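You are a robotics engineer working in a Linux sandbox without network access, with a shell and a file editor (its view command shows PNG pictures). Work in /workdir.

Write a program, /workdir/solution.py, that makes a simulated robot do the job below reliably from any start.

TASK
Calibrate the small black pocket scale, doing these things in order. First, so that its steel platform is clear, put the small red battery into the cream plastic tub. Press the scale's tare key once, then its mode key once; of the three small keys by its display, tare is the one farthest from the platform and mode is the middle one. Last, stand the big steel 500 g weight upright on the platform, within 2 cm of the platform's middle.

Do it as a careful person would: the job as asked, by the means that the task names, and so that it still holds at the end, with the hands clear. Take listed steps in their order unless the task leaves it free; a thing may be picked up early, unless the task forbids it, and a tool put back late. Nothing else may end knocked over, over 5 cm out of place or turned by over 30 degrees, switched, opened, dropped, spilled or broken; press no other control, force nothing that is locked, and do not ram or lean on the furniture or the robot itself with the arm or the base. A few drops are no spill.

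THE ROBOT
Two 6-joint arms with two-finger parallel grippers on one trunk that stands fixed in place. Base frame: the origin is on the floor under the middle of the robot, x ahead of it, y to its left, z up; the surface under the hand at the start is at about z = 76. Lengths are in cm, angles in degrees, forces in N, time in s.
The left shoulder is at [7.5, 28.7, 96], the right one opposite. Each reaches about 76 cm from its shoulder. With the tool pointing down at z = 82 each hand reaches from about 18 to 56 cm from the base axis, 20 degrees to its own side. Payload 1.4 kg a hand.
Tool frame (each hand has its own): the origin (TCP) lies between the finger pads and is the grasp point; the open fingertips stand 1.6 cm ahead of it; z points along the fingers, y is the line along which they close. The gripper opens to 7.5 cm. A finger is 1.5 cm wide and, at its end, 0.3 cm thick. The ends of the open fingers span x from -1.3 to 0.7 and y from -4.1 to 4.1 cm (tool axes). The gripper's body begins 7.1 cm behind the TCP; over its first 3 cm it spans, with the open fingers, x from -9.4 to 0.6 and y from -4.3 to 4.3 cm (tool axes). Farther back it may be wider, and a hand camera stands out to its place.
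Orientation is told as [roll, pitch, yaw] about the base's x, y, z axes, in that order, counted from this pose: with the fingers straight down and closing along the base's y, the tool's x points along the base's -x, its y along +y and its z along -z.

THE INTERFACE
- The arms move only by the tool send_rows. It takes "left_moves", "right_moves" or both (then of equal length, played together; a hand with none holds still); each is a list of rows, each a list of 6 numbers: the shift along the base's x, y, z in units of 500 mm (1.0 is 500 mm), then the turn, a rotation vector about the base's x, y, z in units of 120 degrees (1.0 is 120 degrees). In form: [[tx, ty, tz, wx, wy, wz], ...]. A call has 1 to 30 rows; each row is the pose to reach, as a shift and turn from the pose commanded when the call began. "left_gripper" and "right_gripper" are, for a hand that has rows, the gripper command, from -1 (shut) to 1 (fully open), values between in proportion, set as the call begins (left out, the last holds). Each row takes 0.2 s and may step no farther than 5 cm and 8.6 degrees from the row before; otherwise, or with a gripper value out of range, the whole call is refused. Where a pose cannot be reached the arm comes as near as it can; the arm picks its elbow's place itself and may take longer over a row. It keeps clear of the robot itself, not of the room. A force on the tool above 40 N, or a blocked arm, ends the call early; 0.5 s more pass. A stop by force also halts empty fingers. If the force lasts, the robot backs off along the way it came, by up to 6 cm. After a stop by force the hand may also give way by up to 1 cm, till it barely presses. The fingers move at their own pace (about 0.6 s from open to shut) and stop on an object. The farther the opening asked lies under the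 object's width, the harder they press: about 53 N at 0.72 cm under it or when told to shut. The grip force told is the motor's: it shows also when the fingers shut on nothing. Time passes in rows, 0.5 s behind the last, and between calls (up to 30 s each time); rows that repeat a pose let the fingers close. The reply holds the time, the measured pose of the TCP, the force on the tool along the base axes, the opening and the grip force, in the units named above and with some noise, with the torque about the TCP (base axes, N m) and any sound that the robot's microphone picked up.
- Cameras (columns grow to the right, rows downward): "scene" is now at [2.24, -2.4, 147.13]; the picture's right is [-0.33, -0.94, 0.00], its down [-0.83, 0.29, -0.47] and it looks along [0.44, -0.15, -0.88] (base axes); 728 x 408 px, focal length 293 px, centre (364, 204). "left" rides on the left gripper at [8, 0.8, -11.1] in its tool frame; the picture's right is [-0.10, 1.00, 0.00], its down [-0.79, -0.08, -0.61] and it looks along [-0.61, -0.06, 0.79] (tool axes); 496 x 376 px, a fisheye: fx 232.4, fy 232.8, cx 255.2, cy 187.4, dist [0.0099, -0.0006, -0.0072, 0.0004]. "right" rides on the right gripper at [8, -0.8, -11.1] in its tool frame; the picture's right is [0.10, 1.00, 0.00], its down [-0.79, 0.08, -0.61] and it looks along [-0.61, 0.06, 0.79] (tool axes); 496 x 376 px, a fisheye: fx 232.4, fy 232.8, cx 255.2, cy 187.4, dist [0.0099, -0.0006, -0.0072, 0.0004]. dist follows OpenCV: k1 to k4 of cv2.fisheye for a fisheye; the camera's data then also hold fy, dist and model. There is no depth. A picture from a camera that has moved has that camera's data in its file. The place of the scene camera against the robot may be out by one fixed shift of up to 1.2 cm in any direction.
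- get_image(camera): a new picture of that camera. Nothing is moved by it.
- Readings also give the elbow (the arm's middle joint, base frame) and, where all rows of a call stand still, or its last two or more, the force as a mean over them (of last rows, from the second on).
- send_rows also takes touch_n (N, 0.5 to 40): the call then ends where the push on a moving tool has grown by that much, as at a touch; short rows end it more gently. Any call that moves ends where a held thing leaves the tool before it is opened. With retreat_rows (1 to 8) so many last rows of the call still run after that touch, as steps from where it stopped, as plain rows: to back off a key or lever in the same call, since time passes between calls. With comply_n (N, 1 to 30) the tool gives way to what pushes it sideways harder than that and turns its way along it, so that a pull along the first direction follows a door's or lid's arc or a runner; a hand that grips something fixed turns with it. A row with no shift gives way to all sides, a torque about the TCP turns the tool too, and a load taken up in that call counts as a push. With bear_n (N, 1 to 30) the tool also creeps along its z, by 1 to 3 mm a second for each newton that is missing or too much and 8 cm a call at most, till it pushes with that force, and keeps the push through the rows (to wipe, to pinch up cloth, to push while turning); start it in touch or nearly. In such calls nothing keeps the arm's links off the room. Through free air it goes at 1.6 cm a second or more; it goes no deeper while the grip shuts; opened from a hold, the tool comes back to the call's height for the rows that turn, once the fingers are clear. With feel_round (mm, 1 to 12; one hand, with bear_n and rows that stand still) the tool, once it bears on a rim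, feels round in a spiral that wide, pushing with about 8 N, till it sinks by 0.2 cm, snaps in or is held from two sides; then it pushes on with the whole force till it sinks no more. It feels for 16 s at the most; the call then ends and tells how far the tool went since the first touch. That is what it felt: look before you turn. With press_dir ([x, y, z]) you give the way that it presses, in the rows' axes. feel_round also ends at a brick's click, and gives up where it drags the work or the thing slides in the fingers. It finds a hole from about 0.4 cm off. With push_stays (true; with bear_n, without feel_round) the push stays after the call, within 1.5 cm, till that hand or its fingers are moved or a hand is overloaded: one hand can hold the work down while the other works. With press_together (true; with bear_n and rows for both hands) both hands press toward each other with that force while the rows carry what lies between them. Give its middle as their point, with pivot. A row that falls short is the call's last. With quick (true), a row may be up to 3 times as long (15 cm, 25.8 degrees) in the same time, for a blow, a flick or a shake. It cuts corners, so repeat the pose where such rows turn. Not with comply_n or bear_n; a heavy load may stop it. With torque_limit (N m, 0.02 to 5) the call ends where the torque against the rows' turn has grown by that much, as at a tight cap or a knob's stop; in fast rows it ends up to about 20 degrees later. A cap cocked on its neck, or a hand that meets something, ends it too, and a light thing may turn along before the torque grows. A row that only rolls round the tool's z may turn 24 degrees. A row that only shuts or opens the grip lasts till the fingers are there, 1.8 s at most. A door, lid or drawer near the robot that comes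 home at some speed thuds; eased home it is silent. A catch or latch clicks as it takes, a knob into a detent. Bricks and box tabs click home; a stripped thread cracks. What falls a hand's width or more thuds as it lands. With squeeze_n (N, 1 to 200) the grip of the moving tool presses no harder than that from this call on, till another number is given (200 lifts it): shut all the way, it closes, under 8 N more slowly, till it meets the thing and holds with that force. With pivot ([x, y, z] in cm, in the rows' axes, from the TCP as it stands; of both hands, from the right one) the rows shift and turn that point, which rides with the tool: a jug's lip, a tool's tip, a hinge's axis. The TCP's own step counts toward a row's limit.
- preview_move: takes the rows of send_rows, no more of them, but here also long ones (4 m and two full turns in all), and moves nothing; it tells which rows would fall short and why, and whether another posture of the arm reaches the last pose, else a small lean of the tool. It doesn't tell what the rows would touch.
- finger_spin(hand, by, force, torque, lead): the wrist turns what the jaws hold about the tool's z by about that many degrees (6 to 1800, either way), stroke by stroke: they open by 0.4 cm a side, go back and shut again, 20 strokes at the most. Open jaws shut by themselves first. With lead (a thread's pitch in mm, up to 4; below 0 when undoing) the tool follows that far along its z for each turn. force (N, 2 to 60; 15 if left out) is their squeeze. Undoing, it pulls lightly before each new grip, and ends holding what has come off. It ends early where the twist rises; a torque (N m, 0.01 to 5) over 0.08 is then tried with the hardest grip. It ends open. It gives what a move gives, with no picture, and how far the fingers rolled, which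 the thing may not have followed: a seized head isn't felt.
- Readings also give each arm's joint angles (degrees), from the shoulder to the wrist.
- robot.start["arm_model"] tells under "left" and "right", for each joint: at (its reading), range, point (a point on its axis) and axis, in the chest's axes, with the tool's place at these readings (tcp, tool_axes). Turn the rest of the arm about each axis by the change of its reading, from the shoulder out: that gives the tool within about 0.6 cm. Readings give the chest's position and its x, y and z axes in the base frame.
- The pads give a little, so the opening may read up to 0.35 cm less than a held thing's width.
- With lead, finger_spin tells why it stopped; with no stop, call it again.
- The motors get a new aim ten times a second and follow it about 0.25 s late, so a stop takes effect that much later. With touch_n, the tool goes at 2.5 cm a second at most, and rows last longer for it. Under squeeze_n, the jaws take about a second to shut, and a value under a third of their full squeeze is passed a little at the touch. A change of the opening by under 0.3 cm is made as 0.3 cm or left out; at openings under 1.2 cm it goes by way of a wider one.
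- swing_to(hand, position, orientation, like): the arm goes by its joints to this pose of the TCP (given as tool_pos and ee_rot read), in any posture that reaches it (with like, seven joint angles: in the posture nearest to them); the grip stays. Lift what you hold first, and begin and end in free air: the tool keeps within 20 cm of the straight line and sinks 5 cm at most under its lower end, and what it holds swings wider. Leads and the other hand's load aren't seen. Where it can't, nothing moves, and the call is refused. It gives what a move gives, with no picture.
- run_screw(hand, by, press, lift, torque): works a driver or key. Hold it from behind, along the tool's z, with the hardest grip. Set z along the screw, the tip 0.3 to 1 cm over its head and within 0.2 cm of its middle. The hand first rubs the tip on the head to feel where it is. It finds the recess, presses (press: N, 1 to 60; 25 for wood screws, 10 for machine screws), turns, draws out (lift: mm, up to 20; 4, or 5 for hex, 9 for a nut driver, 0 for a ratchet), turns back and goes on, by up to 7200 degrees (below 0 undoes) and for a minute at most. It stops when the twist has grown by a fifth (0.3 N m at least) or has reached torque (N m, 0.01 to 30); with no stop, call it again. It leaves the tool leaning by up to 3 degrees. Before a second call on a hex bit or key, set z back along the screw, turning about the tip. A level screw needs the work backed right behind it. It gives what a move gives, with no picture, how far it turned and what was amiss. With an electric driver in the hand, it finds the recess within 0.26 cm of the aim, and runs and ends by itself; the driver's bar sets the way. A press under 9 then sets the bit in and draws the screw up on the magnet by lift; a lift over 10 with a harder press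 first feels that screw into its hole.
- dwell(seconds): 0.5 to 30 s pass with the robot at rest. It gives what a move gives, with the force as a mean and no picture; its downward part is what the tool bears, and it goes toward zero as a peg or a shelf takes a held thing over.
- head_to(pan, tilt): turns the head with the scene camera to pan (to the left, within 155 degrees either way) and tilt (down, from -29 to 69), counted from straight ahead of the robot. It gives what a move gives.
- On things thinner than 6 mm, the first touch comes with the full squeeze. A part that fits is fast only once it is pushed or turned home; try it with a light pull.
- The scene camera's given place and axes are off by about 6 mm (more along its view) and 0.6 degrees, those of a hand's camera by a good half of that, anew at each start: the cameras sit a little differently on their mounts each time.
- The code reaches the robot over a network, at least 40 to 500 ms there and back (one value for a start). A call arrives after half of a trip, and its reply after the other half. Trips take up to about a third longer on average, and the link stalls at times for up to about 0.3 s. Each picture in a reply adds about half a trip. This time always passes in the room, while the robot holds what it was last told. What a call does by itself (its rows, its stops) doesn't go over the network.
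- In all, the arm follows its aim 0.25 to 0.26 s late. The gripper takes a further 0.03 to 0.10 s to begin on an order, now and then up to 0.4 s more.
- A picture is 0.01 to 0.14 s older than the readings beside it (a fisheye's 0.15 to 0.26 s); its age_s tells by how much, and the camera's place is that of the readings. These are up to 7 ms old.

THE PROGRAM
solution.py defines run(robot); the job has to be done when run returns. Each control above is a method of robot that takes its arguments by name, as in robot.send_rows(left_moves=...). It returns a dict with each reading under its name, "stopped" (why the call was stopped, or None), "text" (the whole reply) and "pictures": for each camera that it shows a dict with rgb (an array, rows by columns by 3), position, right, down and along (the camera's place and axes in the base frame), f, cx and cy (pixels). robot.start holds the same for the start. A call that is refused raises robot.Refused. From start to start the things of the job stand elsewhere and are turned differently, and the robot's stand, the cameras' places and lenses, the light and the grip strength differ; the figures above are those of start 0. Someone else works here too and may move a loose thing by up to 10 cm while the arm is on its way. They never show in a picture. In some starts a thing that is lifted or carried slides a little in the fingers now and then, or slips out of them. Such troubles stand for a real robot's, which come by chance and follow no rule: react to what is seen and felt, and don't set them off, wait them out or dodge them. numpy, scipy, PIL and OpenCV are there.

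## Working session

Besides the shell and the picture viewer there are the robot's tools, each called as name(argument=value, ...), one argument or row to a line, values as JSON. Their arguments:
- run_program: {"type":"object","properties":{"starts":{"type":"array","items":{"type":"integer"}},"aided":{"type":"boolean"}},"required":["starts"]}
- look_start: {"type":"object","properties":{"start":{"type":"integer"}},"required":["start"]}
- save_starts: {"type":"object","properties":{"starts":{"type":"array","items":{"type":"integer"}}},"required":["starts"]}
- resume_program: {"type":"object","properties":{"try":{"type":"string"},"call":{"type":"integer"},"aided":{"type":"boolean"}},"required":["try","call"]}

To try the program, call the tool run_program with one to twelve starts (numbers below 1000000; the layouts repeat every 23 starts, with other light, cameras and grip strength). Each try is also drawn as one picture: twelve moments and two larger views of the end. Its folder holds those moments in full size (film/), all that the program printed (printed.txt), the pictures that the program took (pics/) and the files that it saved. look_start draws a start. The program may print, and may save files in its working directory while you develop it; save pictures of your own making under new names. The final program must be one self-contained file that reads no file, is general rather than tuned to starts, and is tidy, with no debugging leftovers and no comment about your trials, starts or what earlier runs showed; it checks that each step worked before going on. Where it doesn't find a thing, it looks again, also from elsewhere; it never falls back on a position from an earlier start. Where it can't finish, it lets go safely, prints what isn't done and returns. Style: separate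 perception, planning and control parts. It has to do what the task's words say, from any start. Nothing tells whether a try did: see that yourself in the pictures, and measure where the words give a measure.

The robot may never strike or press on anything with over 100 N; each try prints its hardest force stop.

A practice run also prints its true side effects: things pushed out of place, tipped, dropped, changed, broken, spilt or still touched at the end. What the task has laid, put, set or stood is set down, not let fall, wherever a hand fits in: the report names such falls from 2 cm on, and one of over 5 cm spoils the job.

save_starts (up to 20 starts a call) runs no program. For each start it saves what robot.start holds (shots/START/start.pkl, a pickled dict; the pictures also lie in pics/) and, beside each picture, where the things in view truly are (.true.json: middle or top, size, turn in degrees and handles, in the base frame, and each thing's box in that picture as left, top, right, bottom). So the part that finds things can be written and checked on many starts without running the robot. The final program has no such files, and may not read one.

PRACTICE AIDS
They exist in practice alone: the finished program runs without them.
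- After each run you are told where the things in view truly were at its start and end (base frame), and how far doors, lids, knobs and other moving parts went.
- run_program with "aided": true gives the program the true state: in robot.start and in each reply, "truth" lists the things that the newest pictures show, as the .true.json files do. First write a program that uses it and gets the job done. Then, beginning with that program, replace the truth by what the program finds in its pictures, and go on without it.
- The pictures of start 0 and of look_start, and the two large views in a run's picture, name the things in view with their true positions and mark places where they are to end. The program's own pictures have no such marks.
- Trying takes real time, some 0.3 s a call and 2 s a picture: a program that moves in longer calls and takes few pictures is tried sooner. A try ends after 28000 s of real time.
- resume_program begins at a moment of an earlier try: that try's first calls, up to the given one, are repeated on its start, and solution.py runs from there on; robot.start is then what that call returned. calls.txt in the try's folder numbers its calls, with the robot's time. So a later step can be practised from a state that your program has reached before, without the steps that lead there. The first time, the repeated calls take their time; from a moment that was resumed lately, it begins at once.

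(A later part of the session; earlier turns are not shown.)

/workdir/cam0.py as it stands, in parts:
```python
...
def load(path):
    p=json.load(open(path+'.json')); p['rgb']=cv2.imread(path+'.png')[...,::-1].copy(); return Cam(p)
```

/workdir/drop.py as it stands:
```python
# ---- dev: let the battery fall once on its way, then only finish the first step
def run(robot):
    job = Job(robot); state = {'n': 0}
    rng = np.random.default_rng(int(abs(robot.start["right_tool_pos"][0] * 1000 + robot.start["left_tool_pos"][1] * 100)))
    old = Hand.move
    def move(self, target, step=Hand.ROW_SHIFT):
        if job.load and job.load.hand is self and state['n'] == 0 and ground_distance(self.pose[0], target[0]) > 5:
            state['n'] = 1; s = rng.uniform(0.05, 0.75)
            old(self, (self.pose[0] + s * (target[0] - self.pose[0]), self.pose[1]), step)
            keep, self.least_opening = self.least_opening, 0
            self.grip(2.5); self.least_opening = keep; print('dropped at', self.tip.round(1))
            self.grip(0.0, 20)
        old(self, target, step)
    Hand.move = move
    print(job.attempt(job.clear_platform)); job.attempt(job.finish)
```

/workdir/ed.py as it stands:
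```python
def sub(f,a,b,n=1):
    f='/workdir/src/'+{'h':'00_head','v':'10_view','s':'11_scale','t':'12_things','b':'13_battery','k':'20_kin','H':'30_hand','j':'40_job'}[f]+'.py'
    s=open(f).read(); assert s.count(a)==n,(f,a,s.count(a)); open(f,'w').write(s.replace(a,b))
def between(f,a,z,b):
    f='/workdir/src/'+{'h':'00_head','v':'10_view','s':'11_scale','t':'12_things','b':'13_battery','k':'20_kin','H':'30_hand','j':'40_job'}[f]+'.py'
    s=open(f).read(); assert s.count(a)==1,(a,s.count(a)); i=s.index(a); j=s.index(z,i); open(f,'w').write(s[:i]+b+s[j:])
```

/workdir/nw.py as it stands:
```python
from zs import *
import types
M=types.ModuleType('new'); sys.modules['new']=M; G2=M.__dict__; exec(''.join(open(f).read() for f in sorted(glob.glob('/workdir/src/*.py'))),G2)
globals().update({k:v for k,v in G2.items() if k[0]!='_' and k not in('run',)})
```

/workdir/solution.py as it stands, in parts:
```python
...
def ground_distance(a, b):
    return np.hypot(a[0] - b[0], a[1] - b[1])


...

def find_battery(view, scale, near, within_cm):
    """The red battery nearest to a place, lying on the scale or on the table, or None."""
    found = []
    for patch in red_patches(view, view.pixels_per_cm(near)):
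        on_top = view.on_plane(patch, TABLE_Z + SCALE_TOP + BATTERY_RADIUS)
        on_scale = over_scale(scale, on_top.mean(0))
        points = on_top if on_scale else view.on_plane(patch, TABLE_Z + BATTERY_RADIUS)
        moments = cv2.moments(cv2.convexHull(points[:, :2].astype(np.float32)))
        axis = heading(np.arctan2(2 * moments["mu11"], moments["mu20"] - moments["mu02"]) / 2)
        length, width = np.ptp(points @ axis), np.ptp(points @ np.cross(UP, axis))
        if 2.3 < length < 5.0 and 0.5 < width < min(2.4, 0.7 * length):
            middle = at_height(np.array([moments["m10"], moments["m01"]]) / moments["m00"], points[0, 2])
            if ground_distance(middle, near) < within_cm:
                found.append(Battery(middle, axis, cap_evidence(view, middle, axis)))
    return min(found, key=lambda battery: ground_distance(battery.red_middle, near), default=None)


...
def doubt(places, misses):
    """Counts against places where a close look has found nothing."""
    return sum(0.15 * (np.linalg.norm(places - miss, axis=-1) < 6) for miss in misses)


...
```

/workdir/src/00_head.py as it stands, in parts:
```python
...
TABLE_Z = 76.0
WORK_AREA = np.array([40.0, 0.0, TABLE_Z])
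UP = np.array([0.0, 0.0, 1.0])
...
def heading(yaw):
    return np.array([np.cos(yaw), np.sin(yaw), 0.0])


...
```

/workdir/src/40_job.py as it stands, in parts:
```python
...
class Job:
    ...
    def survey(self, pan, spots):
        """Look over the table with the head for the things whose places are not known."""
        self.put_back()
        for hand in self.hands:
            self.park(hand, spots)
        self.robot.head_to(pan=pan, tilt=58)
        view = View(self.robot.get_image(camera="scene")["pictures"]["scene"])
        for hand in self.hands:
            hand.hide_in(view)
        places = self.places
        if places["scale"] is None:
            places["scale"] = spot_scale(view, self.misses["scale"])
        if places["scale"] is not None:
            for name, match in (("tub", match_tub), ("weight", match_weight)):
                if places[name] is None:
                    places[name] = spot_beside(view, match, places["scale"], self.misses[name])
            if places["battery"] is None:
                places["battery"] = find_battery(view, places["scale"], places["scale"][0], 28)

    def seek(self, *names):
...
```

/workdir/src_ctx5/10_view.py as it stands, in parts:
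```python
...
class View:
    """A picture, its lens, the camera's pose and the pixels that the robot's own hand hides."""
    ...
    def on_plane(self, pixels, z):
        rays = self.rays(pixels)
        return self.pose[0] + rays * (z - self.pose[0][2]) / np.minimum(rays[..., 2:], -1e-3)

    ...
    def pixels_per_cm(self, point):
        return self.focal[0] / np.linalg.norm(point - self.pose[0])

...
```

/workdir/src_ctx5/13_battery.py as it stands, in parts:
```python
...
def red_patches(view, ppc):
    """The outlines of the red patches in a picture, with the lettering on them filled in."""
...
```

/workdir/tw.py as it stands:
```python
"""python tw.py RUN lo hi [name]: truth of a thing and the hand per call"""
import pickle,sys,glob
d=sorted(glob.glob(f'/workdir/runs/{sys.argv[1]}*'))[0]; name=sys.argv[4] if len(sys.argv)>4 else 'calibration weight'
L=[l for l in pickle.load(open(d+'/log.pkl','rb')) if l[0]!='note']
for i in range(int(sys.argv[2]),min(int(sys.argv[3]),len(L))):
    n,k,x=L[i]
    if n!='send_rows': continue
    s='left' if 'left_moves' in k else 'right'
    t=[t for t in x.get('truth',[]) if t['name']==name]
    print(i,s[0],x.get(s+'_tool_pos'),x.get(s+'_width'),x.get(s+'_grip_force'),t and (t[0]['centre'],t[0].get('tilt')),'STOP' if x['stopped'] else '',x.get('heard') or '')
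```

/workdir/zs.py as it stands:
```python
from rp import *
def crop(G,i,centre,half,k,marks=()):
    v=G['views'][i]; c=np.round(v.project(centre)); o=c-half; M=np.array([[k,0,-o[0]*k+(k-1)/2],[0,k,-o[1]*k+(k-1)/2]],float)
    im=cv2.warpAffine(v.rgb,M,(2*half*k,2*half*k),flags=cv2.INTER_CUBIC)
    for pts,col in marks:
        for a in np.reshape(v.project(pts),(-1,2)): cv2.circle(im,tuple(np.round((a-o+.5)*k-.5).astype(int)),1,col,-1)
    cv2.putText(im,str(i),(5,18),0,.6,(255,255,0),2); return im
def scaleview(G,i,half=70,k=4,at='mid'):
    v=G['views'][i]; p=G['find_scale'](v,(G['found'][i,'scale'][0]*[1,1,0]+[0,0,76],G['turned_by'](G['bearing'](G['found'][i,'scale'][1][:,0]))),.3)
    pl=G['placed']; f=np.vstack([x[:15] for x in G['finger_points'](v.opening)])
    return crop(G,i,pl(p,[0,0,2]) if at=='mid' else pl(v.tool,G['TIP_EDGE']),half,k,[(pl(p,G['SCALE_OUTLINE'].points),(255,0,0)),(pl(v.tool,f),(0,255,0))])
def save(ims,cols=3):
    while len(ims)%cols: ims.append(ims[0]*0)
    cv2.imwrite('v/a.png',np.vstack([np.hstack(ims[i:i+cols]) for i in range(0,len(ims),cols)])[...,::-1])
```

run_program(
  starts=[0,4,8,13,19,21],
  aided=true,
)

```text
start 0: the program ran to its end; ended at 145 s after 61 calls; force stops 0; side effects: none; picture: runs/027_start0/film.png
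truly, at the start (base frame, cm): battery middle [39.0, -6.7, 78.6], turned 94.0 degrees; spent battery tub middle [40.8, 20.5, 79.0], turned -56.0 degrees; calibration weight middle [28.6, -17.4, 79.3], turned -105.0 degrees; pocket scale platform top [39.9, -5.0, 78.1], turned -90.0 degrees; pocket scale middle [38.5, -5.0, 77.1], turned -90.0 degrees; weighing dish middle [50.5, 22.5, 77.1], turned -90.0 degrees; tester slider middle [49.4, -38.7, 77.7], slid to 0.0 (shut 0.0, open 2.0); battery tester middle [51.6, -42.0, 77.0], turned -90.0 degrees; woven mat middle [63.0, -7.0, 76.1], its own corners [[46.5, 16.0, 76.1], [46.5, -30.0, 76.1], [79.5, -30.0, 76.1], [79.5, 16.0, 76.1]], 100% lying open; small weighing dish middle [60.0, 22.5, 76.8], turned -90.0 degrees
truly, at the end (base frame, cm): battery middle [40.9, 20.5, 76.9], turned 166.0 degrees; spent battery tub middle [40.8, 20.5, 79.0], turned -56.0 degrees; tare key middle [33.6, -7.0, 78.0], slid to -0.0 (shut 0.0, open 0.1); mode key middle [34.3, -7.0, 78.0], slid to -0.0 (shut 0.0, open 0.1); calibration weight middle [28.6, -17.4, 79.3], turned -105.0 degrees; pocket scale platform top [39.9, -5.0, 78.1], turned -90.0 degrees; tester slider middle [49.4, -38.7, 77.7], slid to 0.0 (shut 0.0, open 2.0); power key middle [34.9, -7.0, 78.0], slid to -0.0 (shut 0.0, open 0.1); battery tester middle [51.6, -42.0, 77.0], turned -90.0 degrees; weighing dish middle [50.5, 22.5, 77.1], turned -90.0 degrees; pocket scale middle [38.5, -5.0, 77.1], turned -90.0 degrees; teaspoon middle [55.0, 42.0, 76.7], turned -82.0 degrees; lid middle [65.0, 34.0, 84.2], turned -82.0 degrees; battery middle [58.0, -51.2, 76.9], turned 0.0 degrees; small weighing dish middle [60.0, 22.5, 76.8], turned -90.0 degrees
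truly, parts that move: tester slider slides from 0 (shut) to 20 (open) mm: 0 at the start, 0 to 0 on the way, 0 at the end; tare key slides from 0 (shut) to 1 (open) mm: -0 at the start, -0 to -0 on the way, -0 at the end; mode key slides from 0 (shut) to 1 (open) mm: -0 at the start, -0 to -0 on the way, -0 at the end; power key slides from 0 (shut) to 1 (open) mm: -0 at the start, -0 to -0 on the way, -0 at the end
dropped at [41.5  7.7 86.1]
Trouble: what the left hand held has slipped.
True

start 4: the program ran to its end; ended at 290 s after 131 calls; force stops 0; side effects: none; picture: runs/027_start4/film.png
truly, at the start (base frame, cm): battery middle [31.9, -25.9, 78.6], turned -61.0 degrees; spent battery tub middle [42.1, -9.3, 79.0], turned -25.0 degrees; calibration weight middle [24.0, -44.0, 79.3], turned 144.0 degrees; pocket scale platform top [35.3, -28.2, 78.1], turned -135.0 degrees; pocket scale middle [34.3, -27.2, 77.1], turned -135.0 degrees; tester slider middle [18.2, -58.8, 77.7], slid to 0.0 (shut 0.0, open 2.0); woven mat middle [50.2, -46.0, 76.1], its own corners [[54.8, -18.0, 76.1], [22.3, -50.6, 76.1], [45.6, -73.9, 76.1], [78.1, -41.4, 76.1]], 100% lying open; battery tester middle [17.4, -62.6, 77.0], turned -135.0 degrees
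truly, at the end (base frame, cm): battery middle [69.1, 0.2, 76.5], turned -56.0 degrees; spent battery tub middle [42.1, -9.3, 79.0], turned -25.0 degrees; calibration weight middle [24.0, -44.0, 79.3], turned 144.0 degrees; pocket scale platform top [35.3, -28.2, 78.1], turned -135.0 degrees; pocket scale middle [34.3, -27.2, 77.1], turned -135.0 degrees; tester slider middle [18.2, -58.8, 77.7], slid to 0.0 (shut 0.0, open 2.0); woven mat middle [50.2, -46.0, 76.1], its own corners [[54.8, -18.0, 76.1], [22.3, -50.6, 76.1], [45.6, -73.9, 76.1], [78.1, -41.4, 76.1]], 100% lying open; battery tester middle [17.4, -62.6, 77.0], turned -135.0 degrees
truly, parts that move: tester slider slides from 0 (shut) to 20 (open) mm: 0 at the start, 0 to 0 on the way, 0 at the end; left work table drawer slides from 0 (shut) to 661 (open) mm: 0 at the start, 0 to 0 on the way, 0 at the end; tare key slides from 0 (shut) to 1 (open) mm: -0 at the start, -0 to -0 on the way, -0 at the end; mode key slides from 0 (shut) to 1 (open) mm: -0 at the start, -0 to -0 on the way, -0 at the end; power key slides from 0 (shut) to 1 (open) mm: -0 at the start, -0 to -0 on the way, -0 at the end; right work table drawer slides from 0 (shut) to 661 (open) mm: 0 at the start, 0 to 0 on the way, 0 at the end
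dropped at [ 34.4 -21.5  85.2]
Trouble: what the right hand held has slipped.
Trouble: the battery is not where it was last seen.
Trouble: the battery is not where it was last seen.
Trouble: the battery is not where it was last seen.
Trouble: the battery is not where it was last seen.
Trouble: the battery is not where it was last seen.
Trouble: the battery is not where it was last seen.
Trouble: the battery is not where it was last seen.
False

start 8: the program ran to its end; ended at 129 s after 65 calls; force stops 0; side effects: none; picture: runs/027_start8/film.png
truly, at the start (base frame, cm): battery middle [44.1, -1.8, 78.6], turned 60.0 degrees; spent battery tub middle [42.2, 29.8, 79.0], turned 116.0 degrees; calibration weight middle [41.3, -12.8, 79.3], turned -127.0 degrees; pocket scale platform top [44.9, 0.0, 78.1], turned -90.0 degrees; pocket scale middle [43.5, 0.0, 77.1], turned -90.0 degrees; wash bowl middle [40.0, -65.5, 78.8], turned -90.0 degrees; weighing dish middle [55.5, 27.5, 77.1], turned -90.0 degrees; tester slider middle [54.4, -33.7, 77.7], slid to 0.0 (shut 0.0, open 2.0); battery tester middle [56.6, -37.0, 77.0], turned -90.0 degrees; battery middle [63.0, -46.2, 76.9], turned 0.0 degrees; battery middle [63.0, -48.7, 76.9], turned 0.0 degrees; battery tray middle [63.0, -50.0, 76.6], turned -90.0 degrees; battery middle [63.0, -53.7, 76.9], turned 0.0 degrees; small weighing dish middle [65.0, 27.5, 76.8], turned -90.0 degrees
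truly, at the end (base frame, cm): battery middle [42.0, 29.7, 76.9], turned -2.0 degrees; spent battery tub middle [42.2, 29.8, 79.0], turned 116.0 degrees; tare key middle [38.6, -2.0, 78.0], slid to -0.0 (shut 0.0, open 0.1); mode key middle [39.3, -2.0, 78.0], slid to -0.0 (shut 0.0, open 0.1); calibration weight middle [41.3, -12.8, 79.3], turned -127.0 degrees; pocket scale platform top [44.9, 0.0, 78.1], turned -90.0 degrees; tester slider middle [54.4, -33.7, 77.7], slid to 0.0 (shut 0.0, open 2.0); weighing dish middle [55.5, 27.5, 77.1], turned -90.0 degrees; battery tester middle [56.6, -37.0, 77.0], turned -90.0 degrees; power key middle [39.9, -2.0, 78.0], slid to -0.0 (shut 0.0, open 0.1); wash bowl middle [40.0, -65.5, 78.8], turned -90.0 degrees; pocket scale middle [43.5, 0.0, 77.1], turned -90.0 degrees; teaspoon middle [60.0, 47.0, 76.7], turned -82.0 degrees
truly, parts that move: tester slider slides from 0 (shut) to 20 (open) mm: 0 at the start, 0 to 0 on the way, 0 at the end; left work table drawer slides from 0 (shut) to 661 (open) mm: 0 at the start, 0 to 0 on the way, 0 at the end; right work table drawer slides from 0 (shut) to 661 (open) mm: 0 at the start, 0 to 0 on the way, 0 at the end; tare key slides from 0 (shut) to 1 (open) mm: -0 at the start, -0 to -0 on the way, -0 at the end; mode key slides from 0 (shut) to 1 (open) mm: -0 at the start, -0 to -0 on the way, -0 at the end; power key slides from 0 (shut) to 1 (open) mm: -0 at the start, -0 to -0 on the way, -0 at the end
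dropped at [43.6  8.5 85.3]
Trouble: what the left hand held has slipped.
True

start 13: the program ran to its end; ended at 122 s after 61 calls; force stops 0; side effects: none; picture: runs/027_start13/film.png
truly, at the start (base frame, cm): battery middle [47.4, 1.8, 78.6], turned 158.0 degrees; spent battery tub middle [43.1, 19.0, 79.0], turned -146.0 degrees; calibration weight middle [48.3, -9.6, 79.3], turned 36.0 degrees; pocket scale platform top [44.9, 0.0, 78.1], turned -90.0 degrees; pocket scale middle [43.5, 0.0, 77.1], turned -90.0 degrees; weighing dish middle [55.5, 27.5, 77.1], turned -90.0 degrees; tester slider middle [54.4, -33.7, 77.7], slid to 0.0 (shut 0.0, open 2.0); battery tester middle [56.6, -37.0, 77.0], turned -90.0 degrees; small weighing dish middle [65.0, 27.5, 76.8], turned -90.0 degrees
truly, at the end (base frame, cm): battery middle [43.3, 19.1, 76.9], turned 167.0 degrees; spent battery tub middle [43.1, 19.0, 79.0], turned -146.0 degrees; tare key middle [38.6, -2.0, 78.0], slid to -0.0 (shut 0.0, open 0.1); mode key middle [39.3, -2.0, 78.0], slid to -0.0 (shut 0.0, open 0.1); calibration weight middle [48.3, -9.6, 79.3], turned 36.0 degrees; pocket scale platform top [44.9, 0.0, 78.1], turned -90.0 degrees; tester slider middle [54.4, -33.7, 77.7], slid to 0.0 (shut 0.0, open 2.0); weighing dish middle [55.5, 27.5, 77.1], turned -90.0 degrees; battery tester middle [56.6, -37.0, 77.0], turned -90.0 degrees; power key middle [39.9, -2.0, 78.0], slid to -0.0 (shut 0.0, open 0.1); wash bowl middle [40.0, -65.5, 78.8], turned -90.0 degrees; pocket scale middle [43.5, 0.0, 77.1], turned -90.0 degrees; teaspoon middle [60.0, 47.0, 76.7], turned -82.0 degrees
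truly, parts that move: tester slider slides from 0 (shut) to 20 (open) mm: 0 at the start, 0 to 0 on the way, 0 at the end; left work table drawer slides from 0 (shut) to 661 (open) mm: 0 at the start, 0 to 0 on the way, 0 at the end; tare key slides from 0 (shut) to 1 (open) mm: -0 at the start, -0 to -0 on the way, -0 at the end; mode key slides from 0 (shut) to 1 (open) mm: -0 at the start, -0 to -0 on the way, -0 at the end; power key slides from 0 (shut) to 1 (open) mm: -0 at the start, -0 to -0 on the way, -0 at the end; right work table drawer slides from 0 (shut) to 661 (open) mm: 0 at the start, 0 to 0 on the way, 0 at the end
dropped at [43.9 13.3 86.7]
Trouble: what the left hand held has slipped.
True

start 19: the program ran to its end; ended at 295 s after 126 calls; force stops 0; side effects: none; picture: runs/027_start19/film.png
truly, at the start (base frame, cm): battery middle [55.6, 1.0, 78.6], turned 167.0 degrees; spent battery tub middle [46.5, 16.3, 79.0], turned -147.0 degrees; calibration weight middle [52.3, -16.0, 79.3], turned -49.0 degrees; pocket scale platform top [54.9, 0.0, 78.1], turned -90.0 degrees; pocket scale middle [53.5, 0.0, 77.1], turned -90.0 degrees; weighing dish middle [65.5, 27.5, 77.1], turned -90.0 degrees
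truly, at the end (base frame, cm): battery middle [42.2, 70.6, 76.5], turned -170.0 degrees; spent battery tub middle [46.5, 16.3, 79.0], turned -147.0 degrees; tare key middle [48.6, -2.0, 78.0], slid to -0.0 (shut 0.0, open 0.1); mode key middle [49.3, -2.0, 78.0], slid to -0.0 (shut 0.0, open 0.1); calibration weight middle [52.3, -16.0, 79.3], turned -49.0 degrees; pocket scale platform top [54.9, 0.0, 78.1], turned -90.0 degrees; tester slider middle [64.5, -33.7, 77.7], slid to 0.0 (shut 0.0, open 2.0)
truly, parts that move: tester slider slides from 0 (shut) to 20 (open) mm: 0 at the start, 0 to 0 on the way, 0 at the end; left work table drawer slides from 0 (shut) to 661 (open) mm: 0 at the start, 0 to 0 on the way, 0 at the end; tare key slides from 0 (shut) to 1 (open) mm: -0 at the start, -0 to -0 on the way, -0 at the end; mode key slides from 0 (shut) to 1 (open) mm: -0 at the start, -0 to -0 on the way, -0 at the end; power key slides from 0 (shut) to 1 (open) mm: -0 at the start, -0 to -0 on the way, -0 at the end; right work table drawer slides from 0 (shut) to 661 (open) mm: 0 at the start, 0 to 0 on the way, 0 at the end
dropped at [54.2  4.2 85.3]
Trouble: what the left hand held has slipped.
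Trouble: the battery is not where it was last seen.
Trouble: the battery is not where it was last seen.
Trouble: the battery is not where it was last seen.
Trouble: the battery is not where it was last seen.
Trouble: the battery is not where it was last seen.
Trouble: the battery is not where it was last seen.
Trouble: the battery is not where it was last seen.
False

start 21: the program ran to its end; ended at 106 s after 68 calls; force stops 0; side effects: none; picture: runs/027_start21/film.png
truly, at the start (base frame, cm): battery middle [37.7, 0.3, 78.6], turned 155.0 degrees; spent battery tub middle [33.2, 11.8, 79.0], turned -37.0 degrees; calibration weight middle [40.6, -20.0, 79.3], turned -10.0 degrees; pocket scale platform top [39.9, 0.0, 78.1], turned -90.0 degrees; pocket scale middle [38.5, 0.0, 77.1], turned -90.0 degrees; tester slider middle [49.4, -33.7, 77.7], slid to 0.0 (shut 0.0, open 2.0); weighing dish middle [50.5, 27.5, 77.1], turned -90.0 degrees; battery tester middle [51.6, -37.0, 77.0], turned -90.0 degrees; small weighing dish middle [60.0, 27.5, 76.8], turned -90.0 degrees; woven mat middle [63.0, -2.0, 76.1], its own corners [[46.5, 21.0, 76.1], [46.5, -25.0, 76.1], [79.5, -25.0, 76.1], [79.5, 21.0, 76.1]], 100% lying open
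truly, at the end (base frame, cm): battery middle [32.9, 12.5, 76.9], turned -32.0 degrees; spent battery tub middle [33.3, 12.2, 79.0], turned -43.0 degrees; calibration weight middle [40.6, -20.0, 79.3], turned -10.0 degrees; pocket scale platform top [39.9, 0.0, 78.1], turned -90.0 degrees; tester slider middle [49.4, -33.7, 77.7], slid to 0.0 (shut 0.0, open 2.0); battery tester middle [51.6, -37.0, 77.0], turned -90.0 degrees; weighing dish middle [50.5, 27.5, 77.1], turned -90.0 degrees; wash bowl middle [35.0, -65.5, 78.8], turned -90.0 degrees; teaspoon middle [55.0, 47.0, 76.7], turned -82.0 degrees; pocket scale middle [38.5, 0.0, 77.1], turned -90.0 degrees; small weighing dish middle [60.0, 27.5, 76.8], turned -90.0 degrees; battery tray middle [58.0, -50.0, 76.6], turned -90.0 degrees; lid middle [65.0, 39.0, 84.2], turned -82.0 degrees
truly, parts that move: tester slider slides from 0 (shut) to 20 (open) mm: 0 at the start, 0 to 0 on the way, 0 at the end; tare key slides from 0 (shut) to 1 (open) mm: -0 at the start, -0 to -0 on the way, -0 at the end; mode key slides from 0 (shut) to 1 (open) mm: -0 at the start, -0 to -0 on the way, -0 at the end; power key slides from 0 (shut) to 1 (open) mm: -0 at the start, -0 to -0 on the way, -0 at the end
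dropped at [34.3  8.1 86.8]
Trouble: what the left hand held has slipped.
True
```

```bash
cd /workdir; cat > t61.py <<'E'
from nw import *
import os
def cands(v,near):
    out=[]
    for patch in red_patches(v,v.pixels_per_cm(near)):
        points=v.on_plane(patch,TABLE_Z+.5); m=cv2.moments(cv2.convexHull(points[:,:2].astype(np.float32)))
        ax=heading(np.arctan2(2*m['mu11'],m['mu20']-m['mu02'])/2); l,w=np.ptp(points@ax),np.ptp(points@np.cross(UP,ax))
        if l<7: out.append((points.mean(0)[:2].round().tolist(),round(float(l),1),round(float(w),1),bool(2.3<l<5 and .5<w<min(2.4,.7*l))))
    return out
ims=[]
for d in sorted(glob.glob('runs/02[12]*')+glob.glob('runs/027_start4')+glob.glob('runs/027_start19')):
    L=[l for l in pickle.load(open(d+'/log.pkl','rb')) if l[0]!='note']; n=0
    for i,(name,k,x) in enumerate(L):
        if name=='get_image' and k['camera']=='scene':
            v=View(x['pictures']['scene']); n+=1
            if n>4: break
            c=cands(v,WORK_AREA); print(d[5:],i,[a[:3] for a in c if a[3]], [a[:3] for a in c if not a[3]] if '027' in d else '')
            if '027' in d and n>2: ims.append(v.rgb)
save(ims,2)
E
python t61.py
python - <<'E'
import pickle,glob,numpy as np
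from scipy.spatial.transform import Rotation as R
out=[]
for d in sorted(glob.glob('/workdir/runs/01[6-9]*')+glob.glob('/workdir/runs/02[12]*')):
    L=[l for l in pickle.load(open(d+'/log.pkl','rb')) if l[0]!='note']; rel=[]
    for n,k,x in L:
        if n!='send_rows': continue
        s='left' if 'left_moves' in k else 'right'
        t=[t for t in x.get('truth',[]) if t['name']=='battery' and np.linalg.norm(np.array(t['centre'])-x[s+'_tool_pos'])<5]
        if t and .5<x[s+'_width']<1.4 and x[s+'_grip_force']>8:
            rel.append(R.from_euler('xyz',x[s+'_ee_rot'],degrees=True).inv().apply(np.array(t[0]['centre'])-x[s+'_tool_pos']))
    if rel: out.append((d.split('/')[-1][4:],round(float(np.linalg.norm(np.ptp(rel,axis=0))),1)))
print(sorted(out,key=lambda o:-o[1])[:8],len(out))
E
```

```text
021_start10 4 [([44.0, -5.0], 3.0, 0.7), ([73.0, 35.0], 3.6, 1.0)] 
021_start4 3 [([34.0, -25.0], 4.0, 1.4)] 
021_start49 4 [([51.0, 2.0], 2.3, 0.7)] 
021_start51 4 [([43.0, 5.0], 3.1, 1.0)] 
022_start52 4 [([48.0, 1.0], 3.2, 1.2)] 
022_start53 4 [([47.0, 1.0], 3.2, 1.1)] 
022_start54 4 [([46.0, -1.0], 3.5, 1.3)] 
022_start55 4 [([53.0, 1.0], 2.8, 0.9)] 
022_start56 4 [([45.0, -5.0], 3.1, 0.9)] 
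022_start57 4 [([41.0, 0.0], 3.4, 1.3)] 
022_start58 4 [([44.0, -3.0], 3.4, 1.5)] 
022_start59 4 [([50.0, 1.0], 3.1, 1.2), ([74.0, 40.0], 2.9, 0.8)] 
022_start60 4 [([47.0, 2.0], 3.0, 0.8)] 
022_start61 4 [([41.0, 2.0], 3.3, 1.0), ([71.0, 46.0], 3.7, 1.1)] 
022_start62 4 [([44.0, 3.0], 3.2, 1.3)] 
022_start63 4 [([41.0, -2.0], 3.3, 1.2)] 
027_start19 4 [([59.0, 1.0], 2.9, 0.9)] []
027_start19 38 [([44.0, 72.0], 3.7, 1.6)] []
027_start19 41 [([86.0, 43.0], 2.5, 1.5)] []
027_start19 45 [] []
027_start4 3 [([34.0, -25.0], 3.8, 1.4), ([87.0, -18.0], 3.8, 1.3)] [([82.0, -53.0], 2.3, 1.4)]
027_start4 37 [([71.0, 2.0], 3.3, 1.7), ([87.0, -18.0], 3.2, 1.1)] [([82.0, -53.0], 1.9, 1.2)]
027_start4 40 [([71.0, 2.0], 3.7, 1.7), ([87.0, -18.0], 2.8, 1.4)] []
027_start4 44 [([77.0, -57.0], 3.1, 1.2), ([81.0, -52.0], 2.6, 1.8), ([81.0, -16.0], 3.1, 0.9), ([70.0, 2.0], 3.7, 1.8)] [([75.0, -56.0], 1.9, 0.5), ([78.0, -59.0], 1.8, 0.6), ([85.0, -18.0], 5.6, 2.9)]
[('start20', 1.9), ('start16', 1.4), ('start62', 1.3), ('start46', 1.2), ('start52', 1.0), ('start59', 0.8), ('start4', 0.7), ('start13', 0.7)] 39
```

View /workdir/v/a.png

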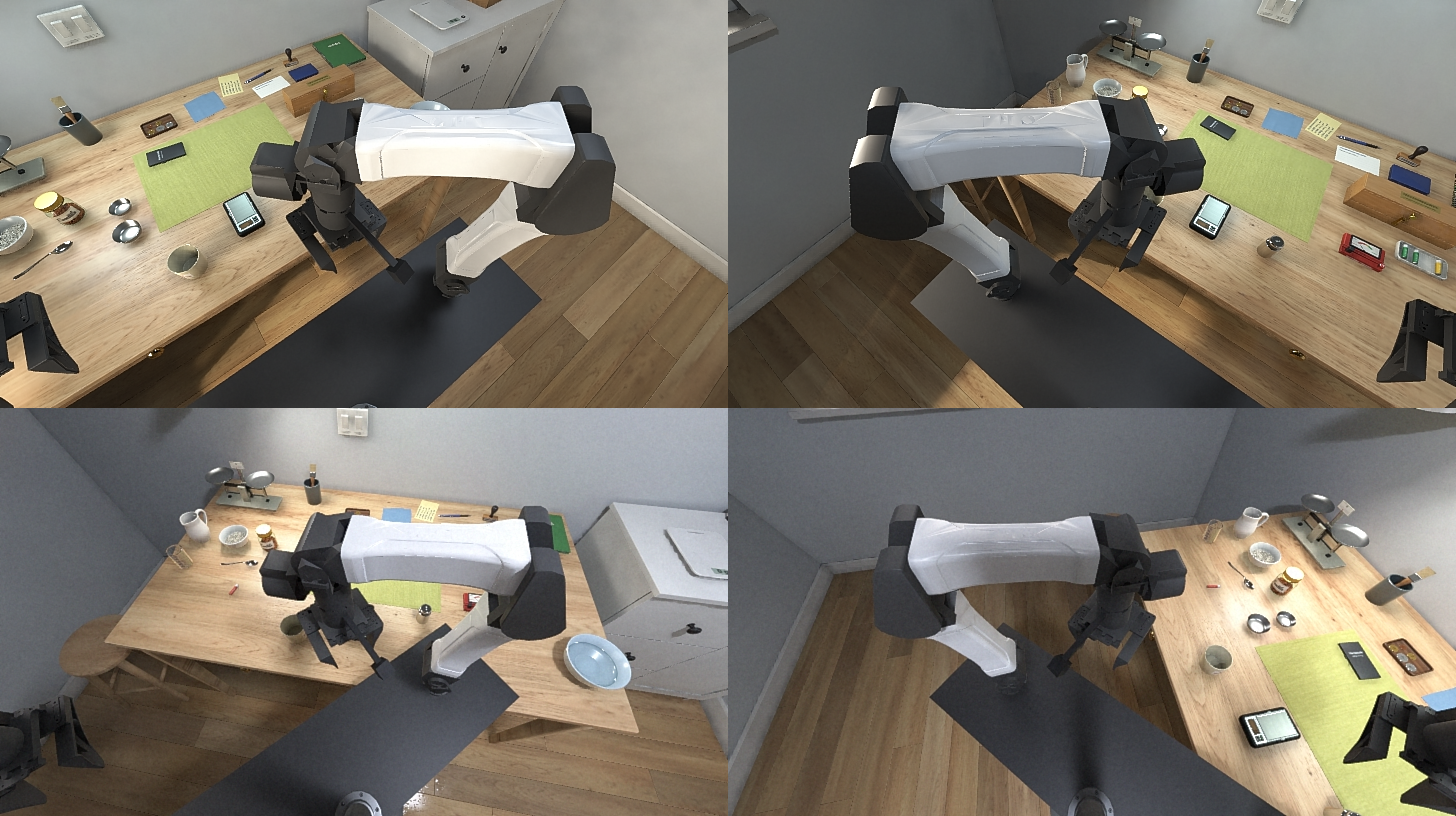

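```bash
cd /workdir; python - <<'E'
import pickle,glob,numpy as np
from scipy.spatial.transform import Rotation as R
np.set_printoptions(precision=1,suppress=True)
for d in ('018_start20','018_start16','022_start62','019_start46'):
    L=[l for l in pickle.load(open('/workdir/runs/'+d+'/log.pkl','rb')) if l[0]!='note']; print(d)
    for i,(n,k,x) in enumerate(L):
        if n!='send_rows': continue
        s='left' if 'left_moves' in k else 'right'
        t=[t for t in x.get('truth',[]) if t['name']=='battery' and np.linalg.norm(np.array(t['centre'])-x[s+'_tool_pos'])<5]
        if t and .5<x[s+'_width']<1.4 and x[s+'_grip_force']>8:
            print('  ',i,x['time'],x[s+'_tool_pos'],R.from_euler('xyz',x[s+'_ee_rot'],degrees=True).inv().apply(np.array(t[0]['centre'])-x[s+'_tool_pos']),x[s+'_width'],t[0].get('tilt'))
E
```

```text
018_start20
   21 42.1 [38.23, -1.62, 79.95] [-1.3 -1.7 -1.2] 0.91 20
   22 43.9 [38.23, -1.63, 79.95] [-1.3 -1.7 -1.2] 0.91 20
   23 46.6 [38.25, -1.71, 86.0] [-1.4 -1.8 -1.3] 0.91 20
   24 48.4 [38.31, -1.66, 86.76] [-1.4 -1.8 -1.2] 0.91 20
   26 53.6 [29.58, 7.82, 88.77] [ 0.3 -1.7 -0.7] 0.91 24
   28 56.6 [31.3, 8.12, 86.7] [ 0.2 -1.6 -0.8] 0.91 23
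   30 59.1 [31.38, 8.22, 84.41] [ 0.3 -1.6 -0.7] 0.91 23
   32 63.0 [31.94, 8.04, 78.87] [ 0.3 -1.5 -0.7] 0.91 23
018_start16
   20 36.5 [42.58, 1.34, 80.29] [ 0.5  0.8 -1.8] 0.9 2
   21 37.9 [42.58, 1.34, 80.29] [ 0.5  0.8 -1.8] 0.9 2
   22 40.5 [42.34, 1.52, 86.44] [ 0.4  0.7 -1.7] 0.9 3
   23 41.9 [42.48, 1.48, 87.15] [ 0.4  0.7 -1.8] 0.9 3
   25 47.5 [40.61, 20.47, 89.63] [-0.7  0.3 -1.6] 0.9 11
   27 50.0 [39.04, 19.4, 88.12] [-0.8  0.5 -1.7] 0.9 12
   29 51.9 [38.68, 19.34, 85.79] [-0.8  0.5 -1.5] 0.9 12
   31 55.0 [38.68, 19.36, 79.96] [-0.8  0.5 -1.6] 0.9 11
022_start62
   21 42.0 [42.52, 1.33, 80.24] [ 0.5  0.7 -1.8] 0.92 0
   22 43.6 [42.52, 1.33, 80.24] [ 0.5  0.7 -1.8] 0.92 0
   23 46.2 [42.43, 1.51, 86.08] [ 0.4  0.7 -1.8] 0.92 1
   24 47.7 [42.54, 1.42, 87.22] [ 0.4  0.7 -1.8] 0.92 1
   26 53.7 [41.21, 20.23, 89.45] [-0.7  0.4 -1.6] 0.92 11
   28 56.4 [39.1, 19.35, 88.48] [-0.7  0.6 -1.7] 0.92 12
   30 58.9 [38.8, 19.23, 85.88] [-0.7  0.5 -1.6] 0.92 12
   32 62.3 [38.74, 19.38, 80.07] [-0.7  0.5 -1.7] 0.92 12
019_start46
   21 44.7 [39.81, -5.73, 79.41] [ 0.7 -0.6 -1.1] 0.94 10
   22 46.4 [39.83, -5.72, 79.41] [ 0.7 -0.6 -1.1] 0.94 10
   23 49.0 [39.58, -5.37, 85.31] [ 0.7 -0.7 -1.1] 0.94 11
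   24 50.7 [39.68, -5.52, 86.59] [ 0.7 -0.6 -1.2] 0.94 10
   26 56.2 [38.31, 20.9, 88.6] [-0.1 -0.3 -0.6] 0.94 11
   28 59.1 [40.54, 21.04, 86.65] [-0.2 -0.3 -0.6] 0.94 11
   30 61.5 [40.78, 20.93, 84.57] [-0.2 -0.3 -0.6] 0.94 11
   32 65.3 [40.68, 20.86, 78.9] [-0.1 -0.2 -0.6] 0.94 11
```

```bash
cd /workdir; python - <<'E'
from ed import *
sub('b','''def find_battery(view, scale, near, within_cm):
    """The red battery nearest to a place, lying on the scale or on the table, or None."""
''','''def find_battery(view, scale, near, within_cm, misses=()):
    """The red battery nearest to a place, lying on the scale or on the table, or None."""
    def unlikeliness(battery):
        return ground_distance(battery.red_middle, near) / 300 + doubt(battery.red_middle, misses)

''')
sub('b','min(found, key=lambda battery: ground_distance(battery.red_middle, near), default=None)','min(found, key=unlikeliness, default=None)')
sub('j','''                places["battery"] = find_battery(view, places["scale"], places["scale"][0], 28)
''','''                misses = [battery.middle for battery in self.misses["battery"]]
                reach = 75 if "battery" in self.lifted else 28
                places["battery"] = find_battery(view, places["scale"], places["scale"][0], reach, misses)
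''')
E
sed -n '/def take_battery/,/def put_into_tub/p' src/40_job.py | head -12; cat src/*.py drop.py rec.py > solution.py
```

```text
    def take_battery(self):
        if self.misses["battery"]:
            self.seek("battery")
        scale = self.places["scale"]
        battery = self.places["battery"] or Battery(placed(scale, PLATFORM), scale[1][:, 0], 0.0)
        self.places["battery"] = battery

        def plan(arm):
            return [battery_posture(arm, self.places["battery"], self.places["scale"], self.obstacles("tub", "weight")),
                    *self.tub_plan(arm)]

        def sight(view):
```

run_program(
  starts=[4,19],
  aided=true,
)

```text
start 4: the program ran to its end; ended at 148 s after 69 calls; force stops 0; side effects: none; picture: runs/028_start4/film.png
truly, at the start (base frame, cm): battery middle [31.9, -25.9, 78.6], turned -61.0 degrees; spent battery tub middle [42.1, -9.3, 79.0], turned -25.0 degrees; calibration weight middle [24.0, -44.0, 79.3], turned 144.0 degrees; pocket scale platform top [35.3, -28.2, 78.1], turned -135.0 degrees; pocket scale middle [34.3, -27.2, 77.1], turned -135.0 degrees; tester slider middle [18.2, -58.8, 77.7], slid to 0.0 (shut 0.0, open 2.0); woven mat middle [50.2, -46.0, 76.1], its own corners [[54.8, -18.0, 76.1], [22.3, -50.6, 76.1], [45.6, -73.9, 76.1], [78.1, -41.4, 76.1]], 100% lying open; battery tester middle [17.4, -62.6, 77.0], turned -135.0 degrees
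truly, at the end (base frame, cm): battery middle [42.3, -10.0, 76.9], turned 24.0 degrees; spent battery tub middle [42.1, -9.3, 79.0], turned -25.0 degrees; calibration weight middle [24.0, -44.0, 79.3], turned 144.0 degrees; pocket scale platform top [35.3, -28.2, 78.1], turned -135.0 degrees; pocket scale middle [34.3, -27.2, 77.1], turned -135.0 degrees; tester slider middle [18.2, -58.8, 77.7], slid to 0.0 (shut 0.0, open 2.0); woven mat middle [50.2, -46.0, 76.1], its own corners [[54.8, -18.0, 76.1], [22.3, -50.6, 76.1], [45.6, -73.9, 76.1], [78.1, -41.4, 76.1]], 100% lying open; battery tester middle [17.4, -62.6, 77.0], turned -135.0 degrees
truly, parts that move: tester slider slides from 0 (shut) to 20 (open) mm: 0 at the start, 0 to 0 on the way, 0 at the end; left work table drawer slides from 0 (shut) to 661 (open) mm: 0 at the start, 0 to 0 on the way, 0 at the end; tare key slides from 0 (shut) to 1 (open) mm: -0 at the start, -0 to -0 on the way, -0 at the end; mode key slides from 0 (shut) to 1 (open) mm: -0 at the start, -0 to -0 on the way, -0 at the end; power key slides from 0 (shut) to 1 (open) mm: -0 at the start, -0 to -0 on the way, -0 at the end; right work table drawer slides from 0 (shut) to 661 (open) mm: 0 at the start, 0 to 0 on the way, 0 at the end
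dropped at [ 34.4 -21.6  85.3]
Trouble: what the right hand held has slipped.
Trouble: the battery is not where it was last seen.
True

start 19: the program ran to its end; ended at 180 s after 100 calls; force stops 0; side effects: spent tub was pushed out of place; picture: runs/028_start19/film.png
truly, at the start (base frame, cm): battery middle [55.6, 1.0, 78.6], turned 167.0 degrees; spent battery tub middle [46.5, 16.3, 79.0], turned -147.0 degrees; calibration weight middle [52.3, -16.0, 79.3], turned -49.0 degrees; pocket scale platform top [54.9, 0.0, 78.1], turned -90.0 degrees; pocket scale middle [53.5, 0.0, 77.1], turned -90.0 degrees; weighing dish middle [65.5, 27.5, 77.1], turned -90.0 degrees
truly, at the end (base frame, cm): battery middle [51.6, 6.6, 76.5], turned -148.0 degrees; spent battery tub middle [49.5, 9.8, 79.0], turned -152.0 degrees; tare key middle [48.6, -2.0, 78.0], slid to -0.0 (shut 0.0, open 0.1); mode key middle [49.3, -2.0, 78.0], slid to -0.0 (shut 0.0, open 0.1); calibration weight middle [52.3, -16.0, 79.3], turned -49.0 degrees; pocket scale platform top [54.9, 0.0, 78.1], turned -90.0 degrees; pocket scale middle [53.5, 0.0, 77.1], turned -90.0 degrees; power key middle [49.9, -2.0, 78.0], slid to -0.0 (shut 0.0, open 0.1); weighing dish middle [65.5, 27.5, 77.1], turned -90.0 degrees; woven mat middle [78.0, -2.0, 76.1], its own corners [[61.5, 21.0, 76.1], [61.5, -25.0, 76.1], [94.5, -25.0, 76.1], [94.5, 21.0, 76.1]], 100% lying open; small weighing dish middle [75.0, 27.5, 76.8], turned -90.0 degrees; left work table drawer middle [69.2, 33.3, 66.2], slid to 0.0 (shut 0.0, open 66.1); scale cover middle [88.5, 11.6, 76.6], turned -6.0 degrees; teaspoon middle [70.0, 47.0, 76.7], turned -82.0 degrees; lentil jar middle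 [80.0, 39.0, 80.3], turned -82.0 degrees; lid middle [80.0, 39.0, 84.2], turned -82.0 degrees
truly, parts that move: tester slider slides from 0 (shut) to 20 (open) mm: 0 at the start, 0 to 0 on the way, 0 at the end; left work table drawer slides from 0 (shut) to 661 (open) mm: 0 at the start, 0 to 0 on the way, 0 at the end; right work table drawer slides from 0 (shut) to 661 (open) mm: 0 at the start, 0 to 0 on the way, 0 at the end; tare key slides from 0 (shut) to 1 (open) mm: -0 at the start, -0 to -0 on the way, -0 at the end; mode key slides from 0 (shut) to 1 (open) mm: -0 at the start, -0 to -0 on the way, -0 at the end; power key slides from 0 (shut) to 1 (open) mm: -0 at the start, -0 to -0 on the way, -0 at the end
dropped at [54.1  4.4 85.2]
Trouble: what the left hand held has slipped.
Trouble: the battery is lost from sight.
Trouble: the battery is lost from sight.
Trouble: the battery is lost from sight.
Trouble: the hand does not settle over its work.
Trouble: the left hand cannot reach [51.0, 7.0, 87.0].
Trouble: the left hand cannot reach [51.0, 7.0, 87.0].
Trouble: the left hand cannot reach [51.0, 7.0, 87.0].
False
Trouble: the left hand cannot reach [51.0, 7.0, 87.0].
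Trouble: the left hand cannot reach [51.0, 7.0, 87.0].
Trouble: the left hand cannot reach [51.0, 7.0, 87.0].
Trouble: the left hand cannot reach [51.0, 7.0, 87.0].
Trouble: the left hand cannot reach [51.0, 7.0, 87.0].
Trouble: the left hand cannot reach [51.0, 7.0, 87.0].
Trouble: the left hand cannot reach [51.0, 7.0, 87.0].
Trouble: the left hand cannot reach [51.0, 7.0, 87.0].
```

```bash
cd /workdir; python rp.py 028_start19 28 100 2>&1 | cut -c1-140 | grep -v "^views" | grep -v "scale (" | head -80; python tw.py 028_start19 30 100 "spent battery tub" | awk '{k=$8 $9; if(k!=p) print; p=k}' | head -20
```

```text
23 >> dropped at [54.1  4.4 85.2]
24 >> Trouble: what the left hand held has slipped.
28    tub (n2 s0.92 v1.00) [46.09 16.64 76.09] rel [ -1.34   0.03 -18.19]
29   grip 7.5 7.47
30 l move [50.57  1.16 87.07] err [ 0.    0.02 -0.03]
32 l move [50.59  5.54 84.78] err [-0.27  0.13 -0.21]
33    battery [48.69 13.24 76.5 ] 29 -1.8
34 l move [48.   12.52 83.49] err [ 0.04 -0.3   0.25]
35   grip 2.6 2.55
36    battery [48.6  13.02 76.5 ] 31 -1.8
37 l move [47.92 12.7  79.91] err [0.04 0.11 0.16]
38    battery [48.79 13.11 76.5 ] 32 -1.5
39 l move [48.11 12.61 77.55] err [ 0.03 -0.04  0.1 ]
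40    battery None
40 >> Trouble: the battery is lost from sight.
41 l move [48.19 12.55 84.68] err [-0.01 -0.07 -0.32]
42 l move [45.99 16.75 93.76] err [-0.11  0.12  0.08]
43    tub (n2 s0.87 v1.00) [46.72 15.43 76.28] rel [  0.72  -1.3  -17.44]
44   grip 7.5 7.51
45 l move [50.38 -0.43 87.37] err [ 0.08 -0.07  0.27]
47 l move [45.81 11.4  85.21] err [ 0.01  0.12 -0.29]
48    battery [48.71 11.74 76.5 ] 31 -0.3
49 l move [47.82 11.23 83.23] err [-0.15 -0.08 -0.02]
50   grip 2.6 2.63
51    battery [49.03 12.22 76.5 ] 30 -0.8
52 l move [48.4  11.85 79.97] err [0.08 0.06 0.22]
53    battery [49.15 12.32 76.5 ] 30 -1.2
54 l move [48.3  12.02 77.26] err [-0.11  0.12 -0.19]
55    battery None
55 >> Trouble: the battery is lost from sight.
56 l move [48.33 12.09 85.1 ] err [-0.12  0.04  0.1 ]
57 l move [46.61 15.42 93.62] err [-0.08 -0.   -0.25]
58    tub (n1 s0.84 v1.00) [46.56 15.23 76.35] rel [ -0.08  -0.22 -17.28]
59   grip 7.5 7.51
60 l move [50.42 -0.31 87.42] err [ 0.1  -0.06  0.31]
62 l move [46.07 10.41 85.24] err [-0.04 -0.15 -0.25]
63    battery [48.58 11.85 76.5 ] 30 -0.6
64 l move [47.78 11.57 83.27] err [-0.07  0.13  0.02]
65   grip 2.6 2.63
66    battery [48.86 12.1  76.5 ] 26 -0.9
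67 l move [48.14 11.69 80.01] err [ 0.04 -0.04  0.26]
68    battery [48.91 12.12 76.5 ] 24 -0.4
69 l move [47.98 11.88 77.49] err [-0.14  0.09  0.04]
70    battery None
70 >> Trouble: the battery is lost from sight.
71 l move [48.1  11.85 84.83] err [ 0.01 -0.02 -0.17]
72 l move [46.65 15.1  93.86] err [ 0.09 -0.12 -0.08]
73    tub (n1 s0.97 v1.00) [46.53 15.17 76.36] rel [ -0.12   0.05 -17.48]
74   grip 7.5 7.47
75 l move [50.42  0.11 87.55] err [0.14 0.12 0.45]
77 l move [45.41 10.71 84.81] err [-0.28 -0.01 -0.69]
78    battery [48.46 12.23 76.5 ] 26 -0.3
79 l move [47.89 11.82 83.87] err [ 0.17 -0.04  0.62]
80   grip 2.6 2.59
81    battery [48.88 12.5  76.5 ] 27 -1.0
82 l move [47.93 12.15 79.46] err [-0.18  0.04 -0.29]
83    battery [49.03 12.48 76.5 ] 30 -1.4
84 l move [48.36 11.94 77.54] err [ 0.07 -0.11  0.09]
85    battery [49.56 11.8  76.5 ] 30 -0.8
86   nudge [ 0.4  -0.59 -0.07] 
87    battery [49.65 11.61 76.5 ] 31 -1.7
88   nudge [ 0.38 -0.44  0.22] 
89    battery [50.13 10.86 76.5 ] 30 -0.7
90 l move [49.47 10.38 77.86] err [ 0.08 -0.04  0.41]
91    battery [50.42 10.01 76.5 ] 30 -0.4
92 l move [49.66  9.57 77.61] err [-0.02 -0.01  0.16]
93    battery [50.63  9.59 76.5 ] 28 -0.2
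94   nudge [ 0.17 -0.38 -0.12] 
95    battery [50.97  8.96 76.5 ] 31 -0.6
96 l move [50.18  8.38 77.63] err [-0.05 -0.14  0.18]
97    battery [51.4   7.66 76.5 ] 35 -0.9
98 l move [50.62  7.3  76.92] err [-0.08  0.13 -0.53]
99    battery [52.    7.33 76.5 ] 30 -0.4
100   nudge [ 0.49 -0.31  0.08] 
100 >> Trouble: the hand does not settle over its work.
100 >> Trouble: the left hand cannot reach [51.0, 7.0, 87.0].
100 >> Trouble: the left hand cannot reach [51.0, 7.0, 87.0].
100 >> Trouble: the left hand cannot reach [51.0, 7.0, 87.0].
100 >> False
100 >> Trouble: the left hand cannot reach [51.0, 7.0, 87.0].
30 l [50.61, 1.09, 88.89] 7.47 0.0 ([46.4, 16.4, 79.0], 0)  
37 l [47.61, 12.33, 81.66] 2.55 0.0 ([46.4, 16.2, 79.0], 0)  
39 l [47.73, 12.26, 79.22] 2.55 0.0 ([46.2, 15.2, 79.0], 0)  
54 l [47.95, 11.9, 78.96] 2.63 0.1 ([46.1, 15.0, 79.0], 0)  
84 l [48.33, 11.58, 79.29] 2.59 0.0 ([47.0, 14.8, 79.0], 0)  
86 l [48.5, 11.26, 79.01] 2.59 0.1 ([47.2, 14.5, 79.0], 0)  
88 l [48.9, 10.71, 79.02] 2.59 0.0 ([47.6, 14.1, 79.0], 0)  
90 l [49.44, 10.02, 79.66] 2.59 0.1 ([48.1, 13.6, 79.0], 0)  
92 l [49.64, 9.22, 79.43] 2.59 0.0 ([48.3, 12.7, 79.0], 0)  
94 l [49.92, 8.92, 79.31] 2.59 0.0 ([48.6, 12.4, 79.0], 0)  
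96 l [50.25, 8.0, 79.5] 2.59 0.0 ([48.9, 11.5, 79.0], 0)  
98 l [50.57, 7.01, 78.85] 2.59 0.1 ([49.3, 10.1, 79.0], 0)  
```

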